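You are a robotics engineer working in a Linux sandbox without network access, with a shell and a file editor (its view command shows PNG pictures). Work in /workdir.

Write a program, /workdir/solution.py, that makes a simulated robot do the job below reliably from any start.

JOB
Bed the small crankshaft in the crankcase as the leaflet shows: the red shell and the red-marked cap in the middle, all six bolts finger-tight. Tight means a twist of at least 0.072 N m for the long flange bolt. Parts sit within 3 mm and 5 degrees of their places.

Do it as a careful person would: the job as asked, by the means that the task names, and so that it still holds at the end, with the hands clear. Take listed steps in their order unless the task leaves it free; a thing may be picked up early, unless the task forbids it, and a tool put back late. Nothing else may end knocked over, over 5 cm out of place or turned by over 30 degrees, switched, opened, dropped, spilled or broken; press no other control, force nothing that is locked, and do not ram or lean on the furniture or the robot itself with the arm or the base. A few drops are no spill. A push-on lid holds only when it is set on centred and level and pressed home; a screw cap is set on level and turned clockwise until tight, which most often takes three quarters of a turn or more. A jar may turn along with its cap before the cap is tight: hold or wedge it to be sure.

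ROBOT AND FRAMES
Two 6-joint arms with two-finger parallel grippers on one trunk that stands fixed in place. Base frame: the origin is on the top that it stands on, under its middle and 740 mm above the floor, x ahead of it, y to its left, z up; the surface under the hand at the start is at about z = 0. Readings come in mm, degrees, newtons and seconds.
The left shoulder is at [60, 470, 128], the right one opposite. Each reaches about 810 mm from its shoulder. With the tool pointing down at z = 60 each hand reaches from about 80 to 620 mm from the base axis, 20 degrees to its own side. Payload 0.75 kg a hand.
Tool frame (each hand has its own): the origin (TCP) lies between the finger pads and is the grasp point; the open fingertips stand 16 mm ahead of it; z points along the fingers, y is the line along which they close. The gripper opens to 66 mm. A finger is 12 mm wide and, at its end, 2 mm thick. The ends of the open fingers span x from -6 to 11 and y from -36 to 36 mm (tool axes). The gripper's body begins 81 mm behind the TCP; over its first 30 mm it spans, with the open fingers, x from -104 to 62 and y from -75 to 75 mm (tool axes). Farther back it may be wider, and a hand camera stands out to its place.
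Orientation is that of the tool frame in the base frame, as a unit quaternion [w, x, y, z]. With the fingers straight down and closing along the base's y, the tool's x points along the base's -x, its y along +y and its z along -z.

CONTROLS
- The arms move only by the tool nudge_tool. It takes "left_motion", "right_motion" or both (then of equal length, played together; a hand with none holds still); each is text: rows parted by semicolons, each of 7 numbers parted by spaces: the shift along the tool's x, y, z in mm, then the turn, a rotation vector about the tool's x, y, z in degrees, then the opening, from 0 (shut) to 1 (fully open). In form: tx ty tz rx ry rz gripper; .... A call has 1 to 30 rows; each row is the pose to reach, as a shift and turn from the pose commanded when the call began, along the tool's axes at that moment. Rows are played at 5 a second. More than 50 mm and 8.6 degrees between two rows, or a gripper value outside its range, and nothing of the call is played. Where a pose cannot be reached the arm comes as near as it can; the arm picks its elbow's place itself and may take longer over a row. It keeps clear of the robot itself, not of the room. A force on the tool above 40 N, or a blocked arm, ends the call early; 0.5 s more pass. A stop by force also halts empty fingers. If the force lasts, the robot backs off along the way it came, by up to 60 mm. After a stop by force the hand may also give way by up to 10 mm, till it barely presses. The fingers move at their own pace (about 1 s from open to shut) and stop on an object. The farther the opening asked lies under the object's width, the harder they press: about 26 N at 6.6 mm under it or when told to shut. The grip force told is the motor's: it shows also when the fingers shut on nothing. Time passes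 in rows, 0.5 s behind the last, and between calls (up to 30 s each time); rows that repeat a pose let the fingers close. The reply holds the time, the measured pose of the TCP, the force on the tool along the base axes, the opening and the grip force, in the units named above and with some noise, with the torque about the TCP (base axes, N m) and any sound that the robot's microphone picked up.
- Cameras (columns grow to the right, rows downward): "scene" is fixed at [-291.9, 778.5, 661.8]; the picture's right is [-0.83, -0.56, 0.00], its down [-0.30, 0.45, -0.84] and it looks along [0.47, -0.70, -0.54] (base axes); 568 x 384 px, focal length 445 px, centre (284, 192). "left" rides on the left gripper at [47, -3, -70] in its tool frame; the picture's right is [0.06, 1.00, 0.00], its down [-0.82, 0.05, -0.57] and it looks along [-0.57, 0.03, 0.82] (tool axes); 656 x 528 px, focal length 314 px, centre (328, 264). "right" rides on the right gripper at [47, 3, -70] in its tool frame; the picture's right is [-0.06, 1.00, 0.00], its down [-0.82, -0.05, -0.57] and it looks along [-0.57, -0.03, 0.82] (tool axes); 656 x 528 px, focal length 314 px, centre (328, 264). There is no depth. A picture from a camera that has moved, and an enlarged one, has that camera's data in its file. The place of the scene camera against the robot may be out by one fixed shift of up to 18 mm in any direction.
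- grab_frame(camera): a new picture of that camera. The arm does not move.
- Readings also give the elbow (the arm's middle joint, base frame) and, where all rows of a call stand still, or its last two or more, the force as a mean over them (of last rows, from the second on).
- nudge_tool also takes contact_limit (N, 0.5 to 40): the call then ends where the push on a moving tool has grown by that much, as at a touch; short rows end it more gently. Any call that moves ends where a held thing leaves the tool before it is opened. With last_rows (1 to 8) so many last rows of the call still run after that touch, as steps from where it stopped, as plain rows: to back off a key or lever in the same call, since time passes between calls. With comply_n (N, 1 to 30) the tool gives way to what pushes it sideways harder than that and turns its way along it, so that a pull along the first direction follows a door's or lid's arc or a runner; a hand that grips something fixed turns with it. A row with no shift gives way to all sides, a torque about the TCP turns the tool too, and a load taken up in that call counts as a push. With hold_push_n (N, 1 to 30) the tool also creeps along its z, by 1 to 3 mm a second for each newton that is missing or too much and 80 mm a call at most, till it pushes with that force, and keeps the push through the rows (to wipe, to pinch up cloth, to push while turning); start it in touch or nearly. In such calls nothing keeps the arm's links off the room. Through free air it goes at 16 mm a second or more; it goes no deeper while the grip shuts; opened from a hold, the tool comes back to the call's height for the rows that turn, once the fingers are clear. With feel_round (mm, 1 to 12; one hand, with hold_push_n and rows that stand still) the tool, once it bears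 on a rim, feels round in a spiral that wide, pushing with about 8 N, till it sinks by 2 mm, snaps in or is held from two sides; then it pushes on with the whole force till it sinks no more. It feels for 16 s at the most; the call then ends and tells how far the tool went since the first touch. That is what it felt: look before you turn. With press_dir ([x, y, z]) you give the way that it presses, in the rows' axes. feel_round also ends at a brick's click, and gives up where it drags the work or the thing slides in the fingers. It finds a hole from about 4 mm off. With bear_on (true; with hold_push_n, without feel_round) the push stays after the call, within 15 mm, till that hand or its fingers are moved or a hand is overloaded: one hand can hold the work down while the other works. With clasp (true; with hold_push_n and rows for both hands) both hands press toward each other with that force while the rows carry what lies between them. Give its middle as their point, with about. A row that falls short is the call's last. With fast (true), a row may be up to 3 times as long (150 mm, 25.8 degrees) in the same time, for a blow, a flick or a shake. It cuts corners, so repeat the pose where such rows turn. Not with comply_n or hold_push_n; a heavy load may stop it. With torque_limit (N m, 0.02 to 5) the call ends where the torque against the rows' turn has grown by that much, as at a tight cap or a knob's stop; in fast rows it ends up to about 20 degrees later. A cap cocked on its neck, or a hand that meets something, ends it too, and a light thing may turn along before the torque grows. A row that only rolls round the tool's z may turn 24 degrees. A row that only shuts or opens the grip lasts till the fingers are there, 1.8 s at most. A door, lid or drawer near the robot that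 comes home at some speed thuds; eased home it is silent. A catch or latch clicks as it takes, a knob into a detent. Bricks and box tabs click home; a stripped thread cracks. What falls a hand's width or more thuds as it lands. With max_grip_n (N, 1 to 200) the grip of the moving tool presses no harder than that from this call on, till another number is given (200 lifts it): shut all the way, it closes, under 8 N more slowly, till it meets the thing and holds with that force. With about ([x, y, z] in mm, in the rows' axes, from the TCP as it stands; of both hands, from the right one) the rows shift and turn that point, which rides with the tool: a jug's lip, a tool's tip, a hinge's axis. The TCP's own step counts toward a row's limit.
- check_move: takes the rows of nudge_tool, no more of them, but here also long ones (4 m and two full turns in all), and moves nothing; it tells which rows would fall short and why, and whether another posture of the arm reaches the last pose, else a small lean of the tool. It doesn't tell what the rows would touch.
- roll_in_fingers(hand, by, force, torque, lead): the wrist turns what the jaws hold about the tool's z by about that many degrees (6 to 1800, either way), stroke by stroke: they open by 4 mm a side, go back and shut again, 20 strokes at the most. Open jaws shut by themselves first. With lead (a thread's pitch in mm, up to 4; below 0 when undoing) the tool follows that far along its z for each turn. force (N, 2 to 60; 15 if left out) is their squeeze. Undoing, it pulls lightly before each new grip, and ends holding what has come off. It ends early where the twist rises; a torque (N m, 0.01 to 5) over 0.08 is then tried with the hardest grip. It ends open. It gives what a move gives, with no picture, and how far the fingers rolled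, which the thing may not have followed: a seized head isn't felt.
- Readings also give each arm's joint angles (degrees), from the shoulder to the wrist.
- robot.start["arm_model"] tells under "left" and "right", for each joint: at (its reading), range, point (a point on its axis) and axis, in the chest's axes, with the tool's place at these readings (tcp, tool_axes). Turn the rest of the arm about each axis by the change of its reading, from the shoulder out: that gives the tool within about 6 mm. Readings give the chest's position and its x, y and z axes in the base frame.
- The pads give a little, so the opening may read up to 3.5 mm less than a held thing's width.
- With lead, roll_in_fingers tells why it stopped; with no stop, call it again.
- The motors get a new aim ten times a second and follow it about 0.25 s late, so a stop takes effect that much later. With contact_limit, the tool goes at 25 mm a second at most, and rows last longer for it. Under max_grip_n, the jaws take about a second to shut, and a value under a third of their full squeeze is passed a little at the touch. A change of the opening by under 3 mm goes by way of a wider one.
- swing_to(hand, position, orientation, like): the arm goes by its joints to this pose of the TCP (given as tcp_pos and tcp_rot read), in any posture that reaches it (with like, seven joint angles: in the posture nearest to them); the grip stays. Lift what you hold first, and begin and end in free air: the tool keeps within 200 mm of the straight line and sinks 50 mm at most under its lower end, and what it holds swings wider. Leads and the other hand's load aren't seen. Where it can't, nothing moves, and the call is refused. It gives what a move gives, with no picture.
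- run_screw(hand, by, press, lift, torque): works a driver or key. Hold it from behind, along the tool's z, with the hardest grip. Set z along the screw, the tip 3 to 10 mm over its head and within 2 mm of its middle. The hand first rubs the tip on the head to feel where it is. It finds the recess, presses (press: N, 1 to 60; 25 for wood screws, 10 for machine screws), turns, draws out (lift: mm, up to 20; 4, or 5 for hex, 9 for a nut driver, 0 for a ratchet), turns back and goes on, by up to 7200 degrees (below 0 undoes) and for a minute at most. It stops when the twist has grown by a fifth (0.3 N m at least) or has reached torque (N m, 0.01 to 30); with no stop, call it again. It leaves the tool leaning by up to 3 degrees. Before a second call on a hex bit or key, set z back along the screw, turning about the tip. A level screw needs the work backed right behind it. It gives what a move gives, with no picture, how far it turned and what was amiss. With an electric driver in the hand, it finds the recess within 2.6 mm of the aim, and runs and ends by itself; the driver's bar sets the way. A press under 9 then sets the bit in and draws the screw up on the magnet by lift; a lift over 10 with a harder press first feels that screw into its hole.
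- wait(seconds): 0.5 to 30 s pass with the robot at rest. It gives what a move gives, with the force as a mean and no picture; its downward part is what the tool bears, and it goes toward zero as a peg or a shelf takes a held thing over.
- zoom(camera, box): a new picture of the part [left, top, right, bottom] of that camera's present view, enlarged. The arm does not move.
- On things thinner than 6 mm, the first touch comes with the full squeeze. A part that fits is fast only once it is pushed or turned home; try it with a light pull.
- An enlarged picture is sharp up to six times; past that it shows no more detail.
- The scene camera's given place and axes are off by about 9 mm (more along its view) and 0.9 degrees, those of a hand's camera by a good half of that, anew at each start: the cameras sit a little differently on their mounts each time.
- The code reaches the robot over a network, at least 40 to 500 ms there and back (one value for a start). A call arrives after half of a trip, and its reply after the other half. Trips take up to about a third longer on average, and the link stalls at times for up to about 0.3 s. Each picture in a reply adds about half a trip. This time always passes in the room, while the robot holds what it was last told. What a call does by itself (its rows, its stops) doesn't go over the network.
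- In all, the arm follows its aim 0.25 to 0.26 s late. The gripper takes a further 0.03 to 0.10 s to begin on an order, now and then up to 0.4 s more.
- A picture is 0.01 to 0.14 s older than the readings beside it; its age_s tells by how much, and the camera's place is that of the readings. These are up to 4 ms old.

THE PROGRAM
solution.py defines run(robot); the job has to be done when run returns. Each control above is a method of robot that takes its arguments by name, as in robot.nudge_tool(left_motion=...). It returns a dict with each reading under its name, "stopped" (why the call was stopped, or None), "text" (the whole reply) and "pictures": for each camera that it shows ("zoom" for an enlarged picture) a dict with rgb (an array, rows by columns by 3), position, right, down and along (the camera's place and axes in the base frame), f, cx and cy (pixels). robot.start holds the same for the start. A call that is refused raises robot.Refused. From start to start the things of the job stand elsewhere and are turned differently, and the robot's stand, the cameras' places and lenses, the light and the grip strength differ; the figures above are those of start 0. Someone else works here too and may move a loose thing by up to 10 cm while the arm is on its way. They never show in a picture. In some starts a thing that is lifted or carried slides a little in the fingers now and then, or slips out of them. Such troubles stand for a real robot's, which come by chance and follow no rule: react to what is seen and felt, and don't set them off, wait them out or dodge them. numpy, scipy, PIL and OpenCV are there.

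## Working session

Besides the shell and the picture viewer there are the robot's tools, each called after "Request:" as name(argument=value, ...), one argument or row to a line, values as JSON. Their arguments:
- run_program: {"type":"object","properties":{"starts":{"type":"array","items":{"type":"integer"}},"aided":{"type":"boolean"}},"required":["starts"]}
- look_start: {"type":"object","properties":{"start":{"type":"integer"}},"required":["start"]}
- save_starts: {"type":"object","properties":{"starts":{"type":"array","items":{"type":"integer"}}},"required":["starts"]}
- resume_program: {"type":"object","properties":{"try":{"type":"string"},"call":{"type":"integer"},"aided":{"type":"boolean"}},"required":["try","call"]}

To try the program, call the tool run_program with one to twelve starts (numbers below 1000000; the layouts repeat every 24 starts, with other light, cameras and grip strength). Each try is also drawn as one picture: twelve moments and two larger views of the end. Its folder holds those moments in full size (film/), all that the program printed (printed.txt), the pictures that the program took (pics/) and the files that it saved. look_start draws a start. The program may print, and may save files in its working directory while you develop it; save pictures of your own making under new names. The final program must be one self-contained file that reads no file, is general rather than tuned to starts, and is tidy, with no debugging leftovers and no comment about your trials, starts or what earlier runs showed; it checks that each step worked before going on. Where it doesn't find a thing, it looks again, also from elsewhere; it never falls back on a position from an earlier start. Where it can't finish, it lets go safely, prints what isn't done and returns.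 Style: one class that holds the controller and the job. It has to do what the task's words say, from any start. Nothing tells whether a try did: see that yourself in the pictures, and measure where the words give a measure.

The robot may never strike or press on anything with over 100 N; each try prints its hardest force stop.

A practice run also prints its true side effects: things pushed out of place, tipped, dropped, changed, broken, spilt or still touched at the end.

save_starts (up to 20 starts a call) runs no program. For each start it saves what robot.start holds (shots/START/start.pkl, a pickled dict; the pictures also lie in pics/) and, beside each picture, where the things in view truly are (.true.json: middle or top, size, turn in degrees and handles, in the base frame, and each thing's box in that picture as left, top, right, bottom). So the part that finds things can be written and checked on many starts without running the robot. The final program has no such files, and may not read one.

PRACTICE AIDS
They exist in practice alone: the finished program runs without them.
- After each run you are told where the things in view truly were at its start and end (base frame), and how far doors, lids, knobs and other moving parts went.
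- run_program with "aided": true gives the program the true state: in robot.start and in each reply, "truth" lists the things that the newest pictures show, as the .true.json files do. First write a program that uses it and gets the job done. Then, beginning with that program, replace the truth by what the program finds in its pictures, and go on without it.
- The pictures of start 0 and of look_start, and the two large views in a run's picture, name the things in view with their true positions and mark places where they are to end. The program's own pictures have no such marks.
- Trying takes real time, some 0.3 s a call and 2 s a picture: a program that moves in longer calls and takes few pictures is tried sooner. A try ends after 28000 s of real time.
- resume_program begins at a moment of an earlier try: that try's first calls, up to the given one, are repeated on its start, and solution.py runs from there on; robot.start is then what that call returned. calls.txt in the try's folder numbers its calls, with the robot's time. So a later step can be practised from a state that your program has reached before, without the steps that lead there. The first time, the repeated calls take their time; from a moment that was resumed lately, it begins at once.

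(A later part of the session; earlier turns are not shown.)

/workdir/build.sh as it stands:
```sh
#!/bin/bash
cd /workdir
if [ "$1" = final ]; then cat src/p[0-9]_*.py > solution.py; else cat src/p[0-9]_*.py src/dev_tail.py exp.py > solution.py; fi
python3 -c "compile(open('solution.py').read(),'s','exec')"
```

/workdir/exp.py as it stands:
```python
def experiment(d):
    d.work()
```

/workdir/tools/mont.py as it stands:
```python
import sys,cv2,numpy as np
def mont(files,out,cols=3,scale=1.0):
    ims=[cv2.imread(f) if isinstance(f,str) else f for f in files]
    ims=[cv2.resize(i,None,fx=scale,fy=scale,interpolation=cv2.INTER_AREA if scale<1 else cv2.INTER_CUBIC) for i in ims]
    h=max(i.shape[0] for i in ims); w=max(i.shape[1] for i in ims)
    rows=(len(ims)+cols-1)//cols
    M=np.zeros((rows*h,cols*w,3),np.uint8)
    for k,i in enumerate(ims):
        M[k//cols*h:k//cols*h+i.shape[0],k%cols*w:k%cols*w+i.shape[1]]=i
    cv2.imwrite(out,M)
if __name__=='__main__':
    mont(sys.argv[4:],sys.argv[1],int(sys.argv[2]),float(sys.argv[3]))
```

```bash
cd /workdir && cat src/p8_recovery.py src/p9_job.py
```

```text
    # ------------------------------------------------------------ parts that have fallen

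    def bodies(self, part):
        """The solids and poses of the mast and of all things but this part."""
        return [(MAST_FOOT, np.eye(4))] + [(SHAPES[thing["kind"]]["solids"] + BULK.get(thing["kind"], []), thing["place"])
                                           for thing in self.things if thing is not part]

    def obstructed(self, points, part):
        """Which of the points lie in the bench, the mast or a thing other than this part."""
        return np.any([inside(apply(inv(place), points), solids) for solids, place in self.bodies(part)]
                      + [points[:, 2] < 0], axis=0)

    def could_rest(self, part, place):
        """Whether a part at this pose would be borne by something, and be neither in a thing nor one itself."""
        if any(same_place(holder["place"] @ slot, place) for holder, slot in self.free_slots(part)) and place[2, 2] > 0.7:
            return True
        model = fallen_shape(part["kind"])
        points, core = apply(place, model["edges"][:, :3]), apply(place, model["core"])
        kin = [other for other in self.things if other is not part and family(other["kind"]) == family(part["kind"])]
        return (self.obstructed(points - 4 * Z, part).any() and self.obstructed(points + 4 * Z, part).mean() < 0.08
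                and all(np.linalg.norm((core - apply(other["place"], model["core"])).mean(0)) > 10 for other in kin)
                and all(np.linalg.norm((core.mean(0) - SHOULDER[hand])[:2]) > 105 for hand in HANDS))

    def free_slots(self, part):
        """The empty places for this part, each a holder and a slot in it: its own holder's, then the crankcase's."""
        holder, kin = part["holder"], [other for other in self.things if family(other["kind"]) == family(part["kind"])]
        slots = [(holder, slot) for _, slot in CONTENTS[holder["kind"]]] if holder else []
        return [(holder, slot) for holder, slot in slots + [(self.crankcase, seat) for seat in SEATS[family(part["kind"])]]
                if not any(other["in"] is holder and same_place(slot, other["slot"]) for other in kin)]

    def screens(self, picture, part):
        """All that may hide the fallen part in this picture."""
        return [({"solids": solids}, inv(picture["camera"]) @ place) for solids, place in self.bodies(part)]

    def toward_leaflet(self, points):
        """How far points lie beyond the crankcase's middle on the leaflet's side; 0 past the leaflet's ends."""
        return apply(inv(self.case), points)[..., 0] * (np.abs(points[..., 1]) < 420)

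    def guesses(self, picture, part):
        """Points where this picture may show the middle of the fallen part, the likeliest first."""
        model, screens, points = fallen_shape(part["kind"]), self.screens(picture, part), []
        found = [fit for (up, period), height in itertools.product(WAYS_UP[family(part["kind"])], model["floors"][::2])
                 for fit in scan(picture, model, period, shift(z=height + 2) @ resting(model, up), screens)]
        for share, place in sorted(found, key=lambda fit: -fit[0]):
            middle = apply(place, model["core"].mean(0))
            if (share > 0.3 and self.could_rest(part, place) and self.toward_leaflet(middle) < 230
                    and all(np.linalg.norm(middle - point) > 15 for point in points)):
                points.append(middle)
        return points

    def ways_of_lying(self, part, point):
        """How a part may lie near a point, in a slot or not: a model, poses to begin with and how far off they may be."""
        kind, fallen, foot = part["kind"], fallen_shape(part["kind"]), point * (1, 1, 0)
        turns = {"bolt": [turn(z=angle) for angle in range(0, 60, 10)], "cap": [turn()]}.get(
            family(kind), [turn(y=angle) for angle in range(-40, 41, 8)])
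        for holder, slot in self.free_slots(part):
            if np.linalg.norm(((holder["place"] @ slot)[:3, 3] - point)[:2]) < 35:
                yield SHAPES[kind], [holder["place"] @ slot @ turned for turned in turns], 4.5
        for (up, period), height in itertools.product(WAYS_UP[family(kind)], fallen["floors"]):
            rest = shift(z=height) @ resting(fallen, up)
            rest = pose(-apply(rest, fallen["core"].mean(0)) * (1, 1, 0)) @ rest
            if self.obstructed(foot + (height - 3) * Z + grid(X, Y, 20, 10), part).any():
                yield (SHAPES[kind] if up[2] == 1 else fallen,
                       [pose(foot, rot(Z * yaw)) @ rest for yaw in range(0, period, 6)], 18)

    def recognise(self, part, pictures, point):
        """Tries all ways of lying near a point on pictures from two sides; gives the best share of edges and pose."""
        kind, camera, fits = part["kind"], pictures[0]["camera"], [(0.0, None)]
        views = [(picture, [picture["fingers"]] + self.screens(picture, part)) for picture in pictures]
        for model, places, half in self.ways_of_lying(part, point):
            for _, start in sweep(pictures[0], model, [inv(camera) @ place for place in places],
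                                  grid(camera[0, :3], camera[1, :3], half, 1.5), views[0][1][:1], 1.5):
                for spread, doubt in ((level_spread(camera @ start, 4, 0.7, 5), 0), ((4, 4, 4, 9, 9, 9), 0.07)):
                    place = camera @ fit_model(views, model, start, spread, 3.0)[0]
                    if self.could_rest(part, place) and ("cap" not in kind or place[2, 2] > -0.7
                                                         or shows_lining(pictures[1], place)):
                        shares = [self.fit(picture, model, place, [0.7] * 6, 1.5, others)[1] for picture, others in views]
                        fits.append((np.mean(shares) - doubt + 0.03 * place[2, 2], place))
        return max(fits, key=lambda fit: fit[0])

    def examine(self, part, point):
        hand = HANDS[int(point[1] < 0)]
        across, pictures = unit(np.cross(Z, point - SHOULDER[hand])), []
        for aside in (-50, 50):
            above = point + aside * across
            above -= max(self.toward_leaflet(above) - 170, 0) * self.case[:3, 0]
            self.travel(hand, at_height(pointing_down(above), TRAVEL_HEIGHT))
            pictures.append(self.look(hand, point + grid(X, Y, 1, 2) * (30 + np.ptp(fallen_shape(part["kind"])["core"]))))
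        return self.recognise(part, pictures, point)

    def places_to_seek(self, part):
        """Points where a fallen part may be: where it was last, then what pictures from all over the bench suggest."""
        last = apply(part["place"], fallen_shape(part["kind"])["core"].mean(0))
        yield np.r_[last[:2], min(last[2], 10 + CASE_HEIGHT * self.obstructed(np.array([(*last[:2], 40)]), part)[0])]
        stops = [(x, y * side) for x, y in ((-60, 200), (70, 110), (200, 170), (70, 300), (250, 450)) for side in (-1, 1)]
        stops = sorted(stops + [(last[0] - 40, last[1] + aside) for aside in (-30, 30)],
                       key=lambda stop: np.linalg.norm(stop - last[:2] + (40, 0)))
        slots = sorted((apply(holder["place"], slot[:3, 3]) for holder, slot in self.free_slots(part)),
                       key=lambda slot: np.linalg.norm((slot - last)[:2]))
        for index, (x, y) in enumerate(stops):
            yield from self.guesses(self.look_over(HANDS[int(y < 0)], x, y), part)[:3]
            yield from slots[index:index + 1]

    def hunt(self, part):
        """Seeks a fallen part and notes its pose."""
        share, place, tried = 0.53, None, []
        for point in self.places_to_seek(part):
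            if all(np.linalg.norm((point - earlier)[:2]) > 8 for earlier in tried):
                tried.append(point)
                share, place = max((share, place), self.examine(part, point), key=lambda fit: fit[0])
            if share > 0.66 - 0.01 * min(len(tried), 8):
                break
        if place is None:
            raise RuntimeError(f"a {part['kind']} that slipped from the fingers was not found again")
        part["place"] = place @ turn(z=heading(place[2, :2])) if part["kind"] == "bolt" else place

    def stands_ready(self, part):
        """Whether a part stands as it can be taken: upright on the bench, in its holder or in a seat."""
        if part["place"][2, 2] < np.cos(np.radians(9)):
            return False
        for holder, slot in self.free_slots(part):
            if same_place(holder["place"] @ slot, part["place"]):
                part.update({"in": holder, "slot": slot})
                return True
        if part["holder"] is None and part["place"][2, 3] < 3 and part["place"][2, 2] > np.cos(np.radians(4)):
            part["place"] = at_height(upright(part["place"]), 0)
            return True
        return False

    def bare_spot(self, hand, part):
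        """A place beside the arm with nothing on it, nor where the hand reaches out when it leans."""
        side = SIDE[hand]
        picture = self.look_over(hand, 270, 490 * side)
        spots = [np.array((x, y * side, 0.0)) for y in (460, 490, 430) for x in (290, 320, 350)]
        area = np.vstack([grid(X, Y, 50, 10), 80 * side * Y + grid(X, 0.5 * Y, 80, 10)])

        def covered(spot):
            points = (spot + area)[np.linalg.norm((spot + area - part["place"][:3, 3])[:, :2], axis=1) > 60]
            return np.sum(clutter(picture, apply(inv(picture["camera"]), points)) == 1)
        return min(spots, key=covered)

    def regrasps(self, hand, part, spot):
        """Ways (grip, goal, width) to bring a fallen part a step nearer to standing ready, the best first.

        At the bare spot a part is turned over by taking it with the hand leaning and rolling the wrist."""
        kind, model, away, ways = part["kind"], fallen_shape(part["kind"]), SIDE[hand] * Y, []
        same = [np.eye(4)] + [turn(z=180)] * (HANDLING[kind]["period"] == 180)

        def at_spot(up, outward):
            rest = resting(model, up)
            return pose(spot, rot(Z * (heading(away) - heading(rest[:3, :3] @ outward)))) @ rest

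        for alike, (up, point, closing, width, onto) in itertools.product(same, regrips(kind)):
            place = part["place"] @ alike
            if angle_between(place[2, :3], up) > 50:
                continue
            turns = angle_between(up, onto) > 1
            steps = [(up, at_spot(up, onto if turns else np.cross(up, closing)), 5)]
            there = np.linalg.norm((place[:3, 3] - spot)[:2]) < 45 and angle_between(place[:3, :3] @ onto, away) < 35
            if part["holder"] and onto[2] == 1 and (there and kind == "bolt" or not turns):
                steps += [(onto, holder["place"] @ slot @ turn(z=yaw), 0) for holder, slot in self.free_slots(part)
                          for yaw in range(0, 360, 20 if kind == "bolt" else HANDLING[kind]["period"])
                          if holder is part["holder"]]
            elif turns and there:
                steps += [(onto, at_spot(onto, up), 0)]
            for (top, goal, cost), sign in itertools.product(steps, (-1, 1)):
                ahead = -unit(np.cross(closing, np.cross(place[2, :3] + top, closing)))
                axes = np.stack([sign * np.cross(closing, ahead), sign * closing, ahead], axis=1)
                grip = pose(point + 2.5 * ahead, axes) @ pose(-FINGERTIP)
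                if within_reach(hand, place @ grip) and within_reach(hand, goal @ grip):
                    body = np.vstack([apply(where @ grip, HAND_OUTLINE) for where in (place, goal)])
                    by_leaflet = self.toward_leaflet(body) > 115 + body[:, 2] / 2
                    risk = (10 * self.obstructed(apply(place @ grip, finger_outline(width + 10)), part).sum()
                            + by_leaflet.sum() - min(body[:, 2].min(), 40) / 40)
                    if not self.obstructed(body, part).any():
                        ways.append((cost + risk, alike @ grip, goal @ inv(alike), width))
        return [way[1:] for way in sorted(ways, key=lambda way: way[0])]

    def transfer(self, hand, part, grip, goal, width):
        """Takes a fallen part with this grip (the tool's pose in its frame) and puts it down at the goal."""
        model = fallen_shape(part["kind"])
        self.travel(hand, shift(z=50) @ part["place"] @ grip)
        picture = self.look(hand, apply(part["place"], model["core"].mean(0)) + grid(X, Y, 1, 2) * np.ptp(model["core"]))
        place, share = self.fit(picture, model, part["place"], level_spread(part["place"], 3, 0.2, 3), 3.0,
                                self.occluders(picture, [part]))
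        if share > 0.5:
            part["place"] = place
        if self.grasp(hand, part, part["place"] @ grip, width, 12):
            self.put_down(hand, part, goal)

    def put_down(self, hand, part, goal):
        """Sets the held part down on the bench, in its holder or in a seat, and lets go."""
        holder, width = part["holder"], self.gap(hand)
        self.travel(hand, shift(z=45) @ goal @ inv(part["held"]))
        if self.gap(hand) < 3:
            part["place"] = self.tool(hand) @ part["held"]
            return
        stowing = holder and np.linalg.norm((goal - holder["place"])[:2, 3]) < 60
        if stowing:
            place, share = self.fit_standing(self.look(hand), holder, 4, (-2, 0, 2), 0.2)
            goal = (place if share > 0.45 else holder["place"]) @ inv(holder["place"]) @ goal
        part["place"], target = goal, goal @ inv(part["held"])
        if part["kind"] == "bolt" and goal[2, 2] > 0.9:
            if self.feel_for_hole(hand, shift(z=-6) @ target) is None:
                self.move(hand, shift(z=30) @ target, 3)
            self.let_go(hand, 27)
        else:
            self.sink(hand, target, 12, 0.8, 1.0, 6)
            self.move(hand, shift(z=1 if stowing else -1) @ target, 2)
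            self.let_go(hand, width + 12, 50)
        part["held"] = None
        self.call("wait", seconds=3)

    def empty_hands(self):
        """Puts what is still held back where it was taken, and opens the fingers."""
        for hand in HANDS:
            for part in self.things:
                if part["held"] is not None and self.opening[hand] == 0 and self.gap(hand) > 4:
                    self.put_down(hand, part, part["taken at"])
            if self.opening[hand] < 1:
                self.let_go(hand, self.gap(hand) + 10, 20)
        for part in self.things:
            part["held"] = None

    def recover(self, part):
        """Finds a part that has slipped from the fingers and sets it up to be taken again."""
        part.update({"in": None, "slot": None, "missed": 0})
        for _ in range(10):
            self.empty_hands()
            self.hunt(part)
            if self.stands_ready(part):
                return
            hand = HANDS[int(part["place"][1, 3] < 0)]
            if part["holder"]:
                hand = HANDS[int(part["holder"]["place"][1, 3] < 0)]
                self.locate(hand, part["holder"], pointing_down(part["holder"]["place"][:3, 3]))
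            way = next((way for way in self.regrasps(hand, part, self.bare_spot(hand, part))[:12]
                        if self.clear(hand, part["place"] @ way[0]) and self.clear(hand, way[1] @ way[0])), None)
            if way is not None:
                self.transfer(hand, part, *way)
            elif not self.drag(hand, part):
                break
        raise RuntimeError(f"a {part['kind']} that slipped from the fingers could not be set up again")

    # ------------------------------------------------------------ tightening

    def resists(self, hand, gap):
        """Whether the bolt in the fingers twists back harder than it did running freely, or prises them apart."""
        twisted = self.reading[hand + "_wrist_torque"][2]
        if twisted > np.median(self.free_twist[hand]) + 0.125 or self.gap(hand) > gap + 0.7:
            return True
        self.free_twist[hand].append(twisted)
        return False

    def run_in(self, hand, bolt, care):
        """Turns a bolt in by half turns of the wrist, the last care mm in small steps; tells whether it came to resist."""
        tips, proud = HANDLING["bolt"]["tips"], bolt["slot"][2, 3] - CAP_HEIGHT
        self.set_fingers(hand, FULL_GAP)
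        self.travel(hand, shift(z=20) @ pose(bolt["place"][:3, 3]) @ gripping(tips))
        picture = self.look(hand, apply(bolt["place"], grid(X, Y, 30, 60)))
        head = self.fit_standing(picture, bolt, 2, range(-30, 30, 10), 0.1)[0]
        first = 90 - 15 * SIDE[hand]
        grip = pose(head[:3, 3], rot(Z * (first + wrap(heading(head[:3, 0]) - first, 60)))) @ gripping(tips)
        self.set_fingers(hand, 22)
        self.move(hand, shift(z=14) @ grip)
        self.move(hand, grip, 4)
        sunk, tight, gripped = 0.0, False, True
        while sunk < proud + 2.5 and gripped and not tight:
            self.settle(hand, shift(z=-min(sunk, proud)) @ grip, 1.0 if sunk else 0.5, 0.8, (0.5, 0.5, 2), 3 if sunk else 12)
            self.set_fingers(hand, 0)
            step, gap = 180 if sunk < proud - care else 20, self.gap(hand)
            for _ in range(180 // step):
                gripped = (self.play(hand, [self.aim[hand] @ turn(z=step * share) for share in (0.5, 1)])
                           and self.gap(hand) > HANDLING["bolt"]["width"] - 1.5)
                sunk += step / 360 * BOLT_PITCH
                tight = gripped and self.resists(hand, gap)
                if tight or not gripped:
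                    break
            else:
                self.opening[hand] = 22 / FULL_GAP
                self.play(hand, [self.aim[hand] @ turn(z=angle) for angle in (0, -90, -180)])
        self.let_go(hand, 24, 22)
        bolt["slot"] = shift(z=-min(sunk, proud)) @ bolt["slot"]
        return tight

    def tighten(self, bolt):
        """Tells whether the bolt was brought to resist with its flange down on the cap."""
        hand = min(HANDS, key=lambda hand: np.linalg.norm(bolt["place"][:3, 3] - SHOULDER[hand]))
        for care in (1.4, 3, 3, 3, 3):
            tight, counted = self.run_in(hand, bolt, care), bolt["slot"][2, 3] - CAP_HEIGHT
            error = self.inspect(hand, bolt)
            seen = counted if error is None else max(counted + error[2], 0)
            bolt["slot"] = at_height(bolt["slot"], CAP_HEIGHT + (counted if abs(seen - counted) < 2.2 else seen))
            bolt["place"] = self.case @ bolt["slot"]
            if tight and min(counted, seen) < 1.2 and seen < 3:
                return True
        return False

    # ------------------------------------------------------------ the job

    def install(self, kind, seat, relay=None):
        """Brings a part of this kind to its seat, by way of the relay seat where it takes both arms."""
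        loose = [part for part in self.things if part["kind"] == kind and part["in"] is not self.crankcase]
        part = min(loose, key=lambda part: min(np.linalg.norm(part["place"][:3, 3] - SHOULDER[hand]) for hand in HANDS))
        nominal = inv(gripping(HANDLING[kind]["tips"]))
        for _ in range(14):
            hands = sorted(HANDS, key=lambda hand: np.linalg.norm(part["place"][:3, 3] - SHOULDER[hand]))
            ways = [(hand, goal) for goal in (seat, relay) for hand in hands if goal is not None
                    and self.grasps(hand, part) and self.approach(hand, part, goal, nominal)[0]]
            if not ways:
                raise RuntimeError(f"the {kind} lies out of reach")
            hand, goal = ways[0]
            if self.take(hand, part):
                self.set_in(hand, part, goal)
            if part["held"] is not None:
                part["place"] = self.tool(hand) @ part["held"]
                self.recover(part)
            if part["in"] is self.crankcase and self.sits(hand, part) and same_place(part["slot"], seat):
                return
        raise RuntimeError(f"the {kind} could not be set in")

    def prepare(self):
        for hand in HANDS:
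            self.move(hand, at_height(self.tool(hand), max(self.tool(hand)[2, 3], 240)))
            self.park(hand)
        for hand in HANDS:
            self.calibrate(hand)
        if not self.read_flywheel_end():
            raise RuntimeError("the label at the flywheel end was not found")
        self.crankcase = self.add_thing("crankcase", self.case)
        standing = [self.add_thing(kind, None) for kind in ON_THE_BENCH]
        for holder in standing:
            for kind, slot in CONTENTS.get(holder["kind"], ()):
                self.add_thing(kind, None, holder, slot)
        missing = self.survey(standing)
        if missing:
            raise RuntimeError("not found: " + ", ".join(thing["kind"] for thing in missing))

    def seats(self):
        """The bearings' places along the crankcase, the one that both arms reach best coming last."""
        return sorted(SADDLES, key=lambda y: -abs(apply(self.case, y * Y)[1]))

    def fit_shells(self):
        holder = next(thing for thing in self.things if thing["kind"] == "shell holder")
        hand = HANDS[int(holder["place"][1, 3] < 0)]
        any(self.locate(hand, holder, pointing_down(holder["place"][:3, 3])) for _ in range(3))
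        for y in sorted(SADDLES, key=abs):
            self.install("copper shell" if y else "red shell", shift(y=y))
        self.put_back(holder)

    def fit_crankshaft(self):
        self.install("crankshaft", np.eye(4))

    def fit_caps(self):
        for y in self.seats():
            self.install("narrow cap" if y else "wide cap", shift(y=y), shift(y=self.seats()[-1]))
        hand = HANDS[int(self.case[1, 3] < 0)]
        self.travel(hand, gripping(apply(self.case, 70 * Z)))
        self.true_up(hand, next(part for part in self.things if part["kind"] == "crankshaft"))

    def fit_bolts(self):
        height = CAP_HEIGHT + BOLT_PROUD
        near = min((-BOLT_X, BOLT_X), key=lambda x: apply(self.case, x * X)[0])
        for y, x in itertools.product(self.seats(), (-near, near)):
            self.install("bolt", shift(x, y, height), shift(near, self.seats()[-1], height))

    def tighten_bolts(self):
        loose = [bolt for bolt in self.contents(self.crankcase) if bolt["kind"] == "bolt" and not self.tighten(bolt)]
        if loose:
            raise RuntimeError(f"{len(loose)} of the bolts would not come tight")

    def work(self):
        """Does the steps in the leaflet's order; after one that fails, lets go and says what is left."""
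        steps = {"finding the parts": self.prepare, "laying the shells": self.fit_shells,
                 "laying the crankshaft": self.fit_crankshaft, "setting the caps on": self.fit_caps,
                 "putting the bolts in": self.fit_bolts, "tightening the bolts": self.tighten_bolts}
        try:
            for name in list(steps):
                steps[name]()
                del steps[name]
            print("Done: the crankshaft is bedded and all six bolts are finger-tight.")
        except (RuntimeError, self.robot.Refused) as trouble:
            print(f"Stopped: {trouble}. Not done: {', '.join(steps)}.")
        try:
            self.empty_hands()
            for hand in HANDS:
                self.park(hand)
        except self.robot.Refused as trouble:
            print(f"Not done: taking the hands clear ({trouble}).")


def run(robot):
    Assembler(robot).work()
```

```bash
cd /workdir && cat src/dev_tail.py; cat tools/tightlog.py; cat tools/core.py
```

```text
import json, resource, zlib, pickle, sys, time, traceback, copy, glob
RESUME=None
def f(v): return '['+' '.join(f'{x:.1f}' for x in np.ravel(v))+']'
class Dev(Assembler):
    def __init__(self, robot):
        self.n=0; self.pics=[]; self.log=[]; self.marks={}; self.lines=[]; self.seen={}; self.shot=0
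        if RESUME:
            D=pickle.load(open(min(glob.glob(f'/workdir/runs/{RESUME[0]}*/dump.pkl'),key=len),'rb'))
            self.__dict__.update(D['marks'][RESUME[1]]); self.robot=robot; self.reading=robot.start
            assert self.n==RESUME[1]
            self.__dict__.setdefault('free_twist',{h:[.11] for h in HANDS})
            self.__dict__.setdefault('aim_known',{h:False for h in HANDS})
            for t in self.things:
                t.setdefault('missed',0)
                t.setdefault('holder',next((o for o in self.things if o['kind']==family(t['kind'])+' holder' and o is not t),None))
        else: super().__init__(robot)
    def note(self,*a,loud=False):
        l=f"{self.n} t{self.reading['t']:.0f} "+' '.join(str(round(x,2)) if isinstance(x,float) else str(x) for x in a); self.lines.append(l)
        if loud: print(l)
    def call(self, control, **a):
        r=super().call(control,**a); self.n+=1
        self.log.append(zlib.compress(pickle.dumps((self.n,control,a,{k:(v[:700] if k=='text' else v) for k,v in r.items() if k!='pictures'}))))
        if r.get('pictures'): self.shot+=1
        if 'left_tcp_pos' in r:
            extra=' '.join(l for l in r['text'].split('\n') if not l.startswith(('t: ','left_','right_','chest','truth')) and 'joints allow' not in l and 'stops so far' not in l)
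            if r.get('stopped') or extra: self.note('>>',extra.replace('stopped in ','')[:75],loud=not any(w in extra for w in ('thud','heard','sound')))
        return r
    def look(self, hand, points=None):
        p=super().look(hand,points); p['n']=self.n
        self.pics.append({**{k:v for k,v in p.items() if k!='rgb'},'png':cv2.imencode('.jpg',p['rgb'][:,:,::-1],[1,97])[1].tobytes()}); return p
    def settle(self,hand,target,*a,**k):
        n=self.n; r=super().settle(hand,target,*a,**k)
        self.note('  settle',r,self.n-n,f(pose_error(target,self.tool(hand))),'z',float(target[2,3])); return r
    def fit_standing(self,p,t,*a):
        r=super().fit_standing(p,t,*a); self.note(' standing',t['kind'],r[1],f(untwist(inv(t['place'])@r[0])),'at',f(r[0][:3,3]),loud=r[1]<.56); return r
    def fit_held(self,p,t):
        r=super().fit_held(p,t); e=untwist(inv(t['held'])@r[0]); self.note(' held',t['kind'],r[1],f(e),loud=r[1]<.5 or abs(e).max()>3); return r
    def fit_case(self,p):
        r=super().fit_case(p); self.note(' case',f(untwist(inv(self.case)@r)),loud=r is self.case); return r
    def fit(self,*a):
        r=super().fit(*a); self.shares=getattr(self,'shares',[])[-40:]+[r[1]]; return r
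    def inspect(self,h,t):
        self.shares=[]; r=super().inspect(h,t); self.note('INSPECT',t['kind'],f(t['slot'][:3,3]),max(self.shares[1:]+[0]),None if r is None else f(r),loud=r is None); return r
    def spot(self,p,t,*a):
        r=super().spot(p,t,*a)
        if r: self.note('spot',t['kind'],float(r),f(t['place'][:3,3]),round(heading(t['place'][:3,0])))
        return r
    def take(self,h,t):
        self.note('TAKE',h,t['kind'],f(t['place'][:3,3])); r=super().take(h,t); self.note('taken',t['kind'],r,self.gap(h),loud=not r); return r
    def slide(self,h,t,s):
        e=untwist(inv(t['place'])@s); r=super().slide(h,t,s); self.note('SLID',t['kind'],f(e),r,loud=True); return r
    def let_go(self,h,*a):
        self.note(' let go at',f(apply(inv(self.case)@self.tool(h),FINGERTIP)),'gap',self.gap(h),'F',self.reading[h+'_ft_force']); return super().let_go(h,*a)
    def install(self,*a):
        self.mark('install '+a[0]); return super().install(*a)
    def tighten(self,b):
        self.mark('tighten'); r=super().tighten(b); self.note('TIGHT',r,loud=not r); return r
    def run_in(self,h,b,c):
        z=b['slot'][2,3]; r=super().run_in(h,b,c); self.note(' run in',r,round((z-b['slot'][2,3])*288),'free',float(np.median(self.free_twist[h])),'max',max(self.free_twist[h]),loud=not r or not 2100<(z-b['slot'][2,3])*288<2300); return r
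    def resists(self,h,g):
        t=self.reading[h+'_wrist_torque'][2]; r=super().resists(h,g)
        if r or t>.19: self.note('  resists',r,t,g,self.gap(h))
        return r
    def level(self,h,t,r):
        self.note('LEVEL',t['kind'],float(r),loud=True); return super().level(h,t,r)
    def guesses(self,p,t):
        r=super().guesses(p,t); self.note(' guesses',[P.round().astype(int).tolist() for P in r[:4]]); return r
    def examine(self,t,P):
        r=super().examine(t,P); self.note(' examined',f(P),float(r[0]),*(() if r[1] is None else (f(r[1][:3,3]),'up',f(r[1][2,:3])))); return r
    def hunt(self,t):
        self.mark('hunt'); super().hunt(t); self.note('FOUND',t['kind'],f(t['place'][:3,3]),'up',f(t['place'][2,:3]),loud=True)
    def regrasps(self,h,t,s):
        r=super().regrasps(h,t,s); self.note(' regrasps',len(r),'spot',f(s)); return r
    def transfer(self,h,t,g,goal,w):
        self.note('TRANSFER',h,'lean',round(angle_between((t['place']@g)[:3,2],-Z)),'to',f(goal[:3,3]),'up',f(goal[2,:3])); return super().transfer(h,t,g,goal,w)
    def grasp(self,h,t,*a):
        r=super().grasp(h,t,*a); self.note(' grasp',r,self.gap(h)); return r
    def drag(self,h,t):
        r=super().drag(h,t); self.note('DRAG',r,loud=True); return r
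    def feel_for_hole(self,h,T):
        r=super().feel_for_hole(h,T); e=None if r is None else (r-T)[:3,3]; self.note(' hole',None if r is None else f(e),loud=r is None or abs(e).max()>0); return r
    def state(self):
        s={k:v for k,v in self.__dict__.items() if k not in('robot','pics','log','plain_view','reading','marks','lines','install')}
        s['plain_view']={h:{'f':p['f'],'cx':p['cx'],'cy':p['cy'],'rgb':np.zeros((*p['rgb'].shape[:2],0))} for h,p in self.plain_view.items()}
        return copy.deepcopy(s)
    def mark(self,label=''): self.marks[self.n]=self.state(); self.note('MARK',label); self.dump()
    def dump(self):
        pickle.dump(dict(pics=self.pics,log=self.log,state=self.state(),marks=self.marks),open('dump.pkl','wb'))
        open('notes.txt','w').write('\n'.join(self.lines)+'\n')
def start_number(d):
    import os,re
    m=re.search(r'start(\d+)',os.getcwd())
    if m: return int(m.group(1))
    K=json.load(open('/workdir/tools/starts.json')); v=np.r_[d.robot.start['left_tcp_pos'],d.robot.start['right_tcp_pos'],d.robot.start['pictures']['scene']['position']]
    return int(min(K,key=lambda k:np.abs(np.array(K[k])-v).sum()))
np.set_printoptions(suppress=True,linewidth=200,precision=2)
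def run(robot):
    d=Dev(robot); t=time.time()
    try: experiment(d)
    except Exception: print(' | '.join(l.strip()[-70:] for l in traceback.format_exc().split('\n') if l.strip() and 'File' not in l and '^' not in l)[-350:])
    print('real',round(time.time()-t),'cpu',round(time.process_time()),'MB',resource.getrusage(0).ru_maxrss//1024); d.dump()
import sys; sys.path.insert(0,'/workdir/tools')
from core import *
free=[];freeg=[];big=[]
for run in sys.argv[1:]:
    d=dump(run+'/'); N=open(f'/workdir/runs/{run}/notes.txt').read().split('\n')
    marks=[int(l.split()[0]) for l in N if 'MARK tighten' in l]; ends=[int(l.split()[0]) for l in N if ' run in' in l]
    for m in marks:
        e=min(x for x in ends if x>m); ang=0; g0=None; seq=[]
        for n,c,a,r in d['log']:
            if not m<n<=e or c!='nudge_tool': continue
            h='left' if 'left_motion' in a else 'right'; row=[float(v) for v in a[h+'_motion'].split(';')[-1].split()]
            if row[6]==0 and abs(row[5])<1: g0=r[h+'_finger_gap']
            elif row[6]==0:
                ang+=row[5]; T=r[h+'_wrist_torque'][2]; g=r[h+'_finger_gap']-g0
                if ang<=1980 and abs(ang%180)<1: big.append((T,g))
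                if 1980<ang<=2100: free.append(T); freeg.append(g)
                if ang>2100: seq.append(f"{T*100:.0f}/{g:+.1f}")
        print(run[9:],h[0],int(ang),'g0',g0,' '.join(seq[:9]))
print('free',np.percentile(free,[0,5,50,95,99,100]),np.percentile(freeg,[0,5,50,95,99,100]),'big',np.percentile(big,[0,5,50,95,99,100],axis=0).T)
import glob,json
exec(compile(''.join(open(_f).read() for _f in sorted(glob.glob('/workdir/src/p[1-9]_*.py'))),'src','exec'))
def load(p):
    c=json.load(open(p[:-4]+'.json')); c={k:np.array(v) if isinstance(v,list) else v for k,v in c.items()}
    c['rgb']=cv2.imread(p)[:,:,::-1].copy(); return c
def camT(c):
    u,_,v=np.linalg.svd(np.stack([c['right'],c['down'],c['along']],1)); return pose(c['position'],u@v)
def overlay(c,items,others=(),scale=1):
    im=cv2.resize(c['rgb'][:,:,::-1],None,fx=scale,fy=scale,interpolation=cv2.INTER_CUBIC).copy()
    for m,M in items:
        e=visible_edges(c,m,M,others)
        if not len(e): continue
        sc=c['f']/np.median(apply(M,e[:,:3])[:,2])
        off,w,n,s=match_edges(c,e,M,max(2,.5*sc))
        for p,o,ww in zip(project(c,s),off,w):
            cv2.circle(im,tuple((((p+.5)*scale-.5)*16).astype(int)),int(16*1.1),(0,255,0) if ww>0 and abs(o)<.3*sc+.4 else (255,0,255),-1,cv2.LINE_AA,4)
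    return im
from mont import mont
def dims(builder,par,free,views,reach=(1.5,1,.7,.5,.4),others=None,spread=[20]*6):
    """fit dimensions: views = [(pic,place)]; builder(**par) must keep the number of samples (uses nearest-sample mapping otherwise)"""
    par=dict(par); Ms=[v[1] for v in views]
    for r in reach:
      for it in range(2):
        m=builder(**par); Js=[];os_=[];ws=[]
        for k,(c,_) in enumerate(views):
            M=Ms[k]; e=visible_edges(c,m,M,others[k] if others else ()); sc=c['f']/np.median(apply(M,e[:,:3])[:,2])
            off,w,n,s=match_edges(c,e,M,max(2,r*sc)); J=np.zeros((len(e),len(free)+6*len(views)))
            J[:,len(free)+6*k:][:,:6]=edge_jacobian(c,e,M,n,s)
            for i,f in enumerate(free):
                e2=visible_edges(c,builder(**{**par,f:par[f]+.002}),M)
                from scipy.spatial import cKDTree
                d,j=cKDTree(e2[:,:3]).query(e[:,:3])
                J[:,i]=np.where(d<.02,((project(c,apply(M,e2[j,:3]))-project(c,s))*n).sum(1)/.002,0)
            Js.append(J/sc);os_.append(off/sc);ws.append(w)
        J=np.vstack(Js);o=np.concatenate(os_);w=np.concatenate(ws);x=np.zeros(J.shape[1])
        for _ in range(5):
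            W=w/(1+((o-J@x)/(.4*r))**2)**2
            x=np.linalg.solve(J.T@(J*W[:,None])+np.eye(len(x))*1e-3+np.diag([.05]*len(free)+[0]*6*len(views)),J.T@(W*o))
        for i,f in enumerate(free): par[f]+=x[i]
        Ms=[M@twist(x[len(free)+6*k:][:6]) for k,M in enumerate(Ms)]
    print({k:round(float(par[k]),2) for k in free},'inl',np.mean((abs(o-J@x)<.2)&(w>0)).round(2))
    return par,Ms
import pickle
np.set_printoptions(suppress=True,linewidth=200,precision=2)
def dump(run):
    d=pickle.load(open(glob.glob(f'/workdir/runs/{run.rstrip("/")}{"" if run.endswith("/") else "*"}/dump.pkl')[0],'rb'))
    for p in d['pics']: p['rgb']=cv2.imdecode(np.frombuffer(p['png'],np.uint8),1)[:,:,::-1].copy()
    import zlib
    d['log']=[pickle.loads(zlib.decompress(e)) if isinstance(e,bytes) else e for e in d['log']]
    return d
def track(d,name,lo=0,hi=1e9):
    last={}
    for n,c,a,r in d['log']:
        if lo<=n<=hi:
            cur=sorted((tuple(int(v) for v in t['centre']),int(t['yaw']),int(t['tilt'])) for t in r.get('truth') or [] if name in t['name'])
            for e in cur:
                if e not in last: print(n,name,*e); last[e]=1
def show(d,ns,cols=3,w=460,out='/workdir/view/a.png',items=None):
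    import os
    ims=[]
    for n in ns:
        p=min(d['pics'],key=lambda p:abs(p['n']-n)); im=overlay(p,[(m,inv(p['camera'])@P) for m,P in items[n]]) if items and n in items else p['rgb'][:,:,::-1].copy()
        im=cv2.resize(im,(w,int(w*im.shape[0]/im.shape[1])),interpolation=cv2.INTER_AREA); cv2.putText(im,str(p['n']),(5,20),0,.7,(0,255,255),2); ims.append(im)
    if os.path.exists(out): os.remove(out)
    mont(ims,out,cols)
```

```bash
cd /workdir && ./build.sh && df -h /workdir | tail -1 && free -m && ls runs | tail -12
```

```text
/dev/vda        252G  4.7G   77G   6% /
               total        used        free      shared  buff/cache   available
Mem:            3987         388        3405          13         441        3598
Swap:              0           0           0
038_start5
038_start6
039_start11
039_start12
039_start13
039_start16
039_start21
039_start3
039_start35
039_start4
039_start42
039_start45
```

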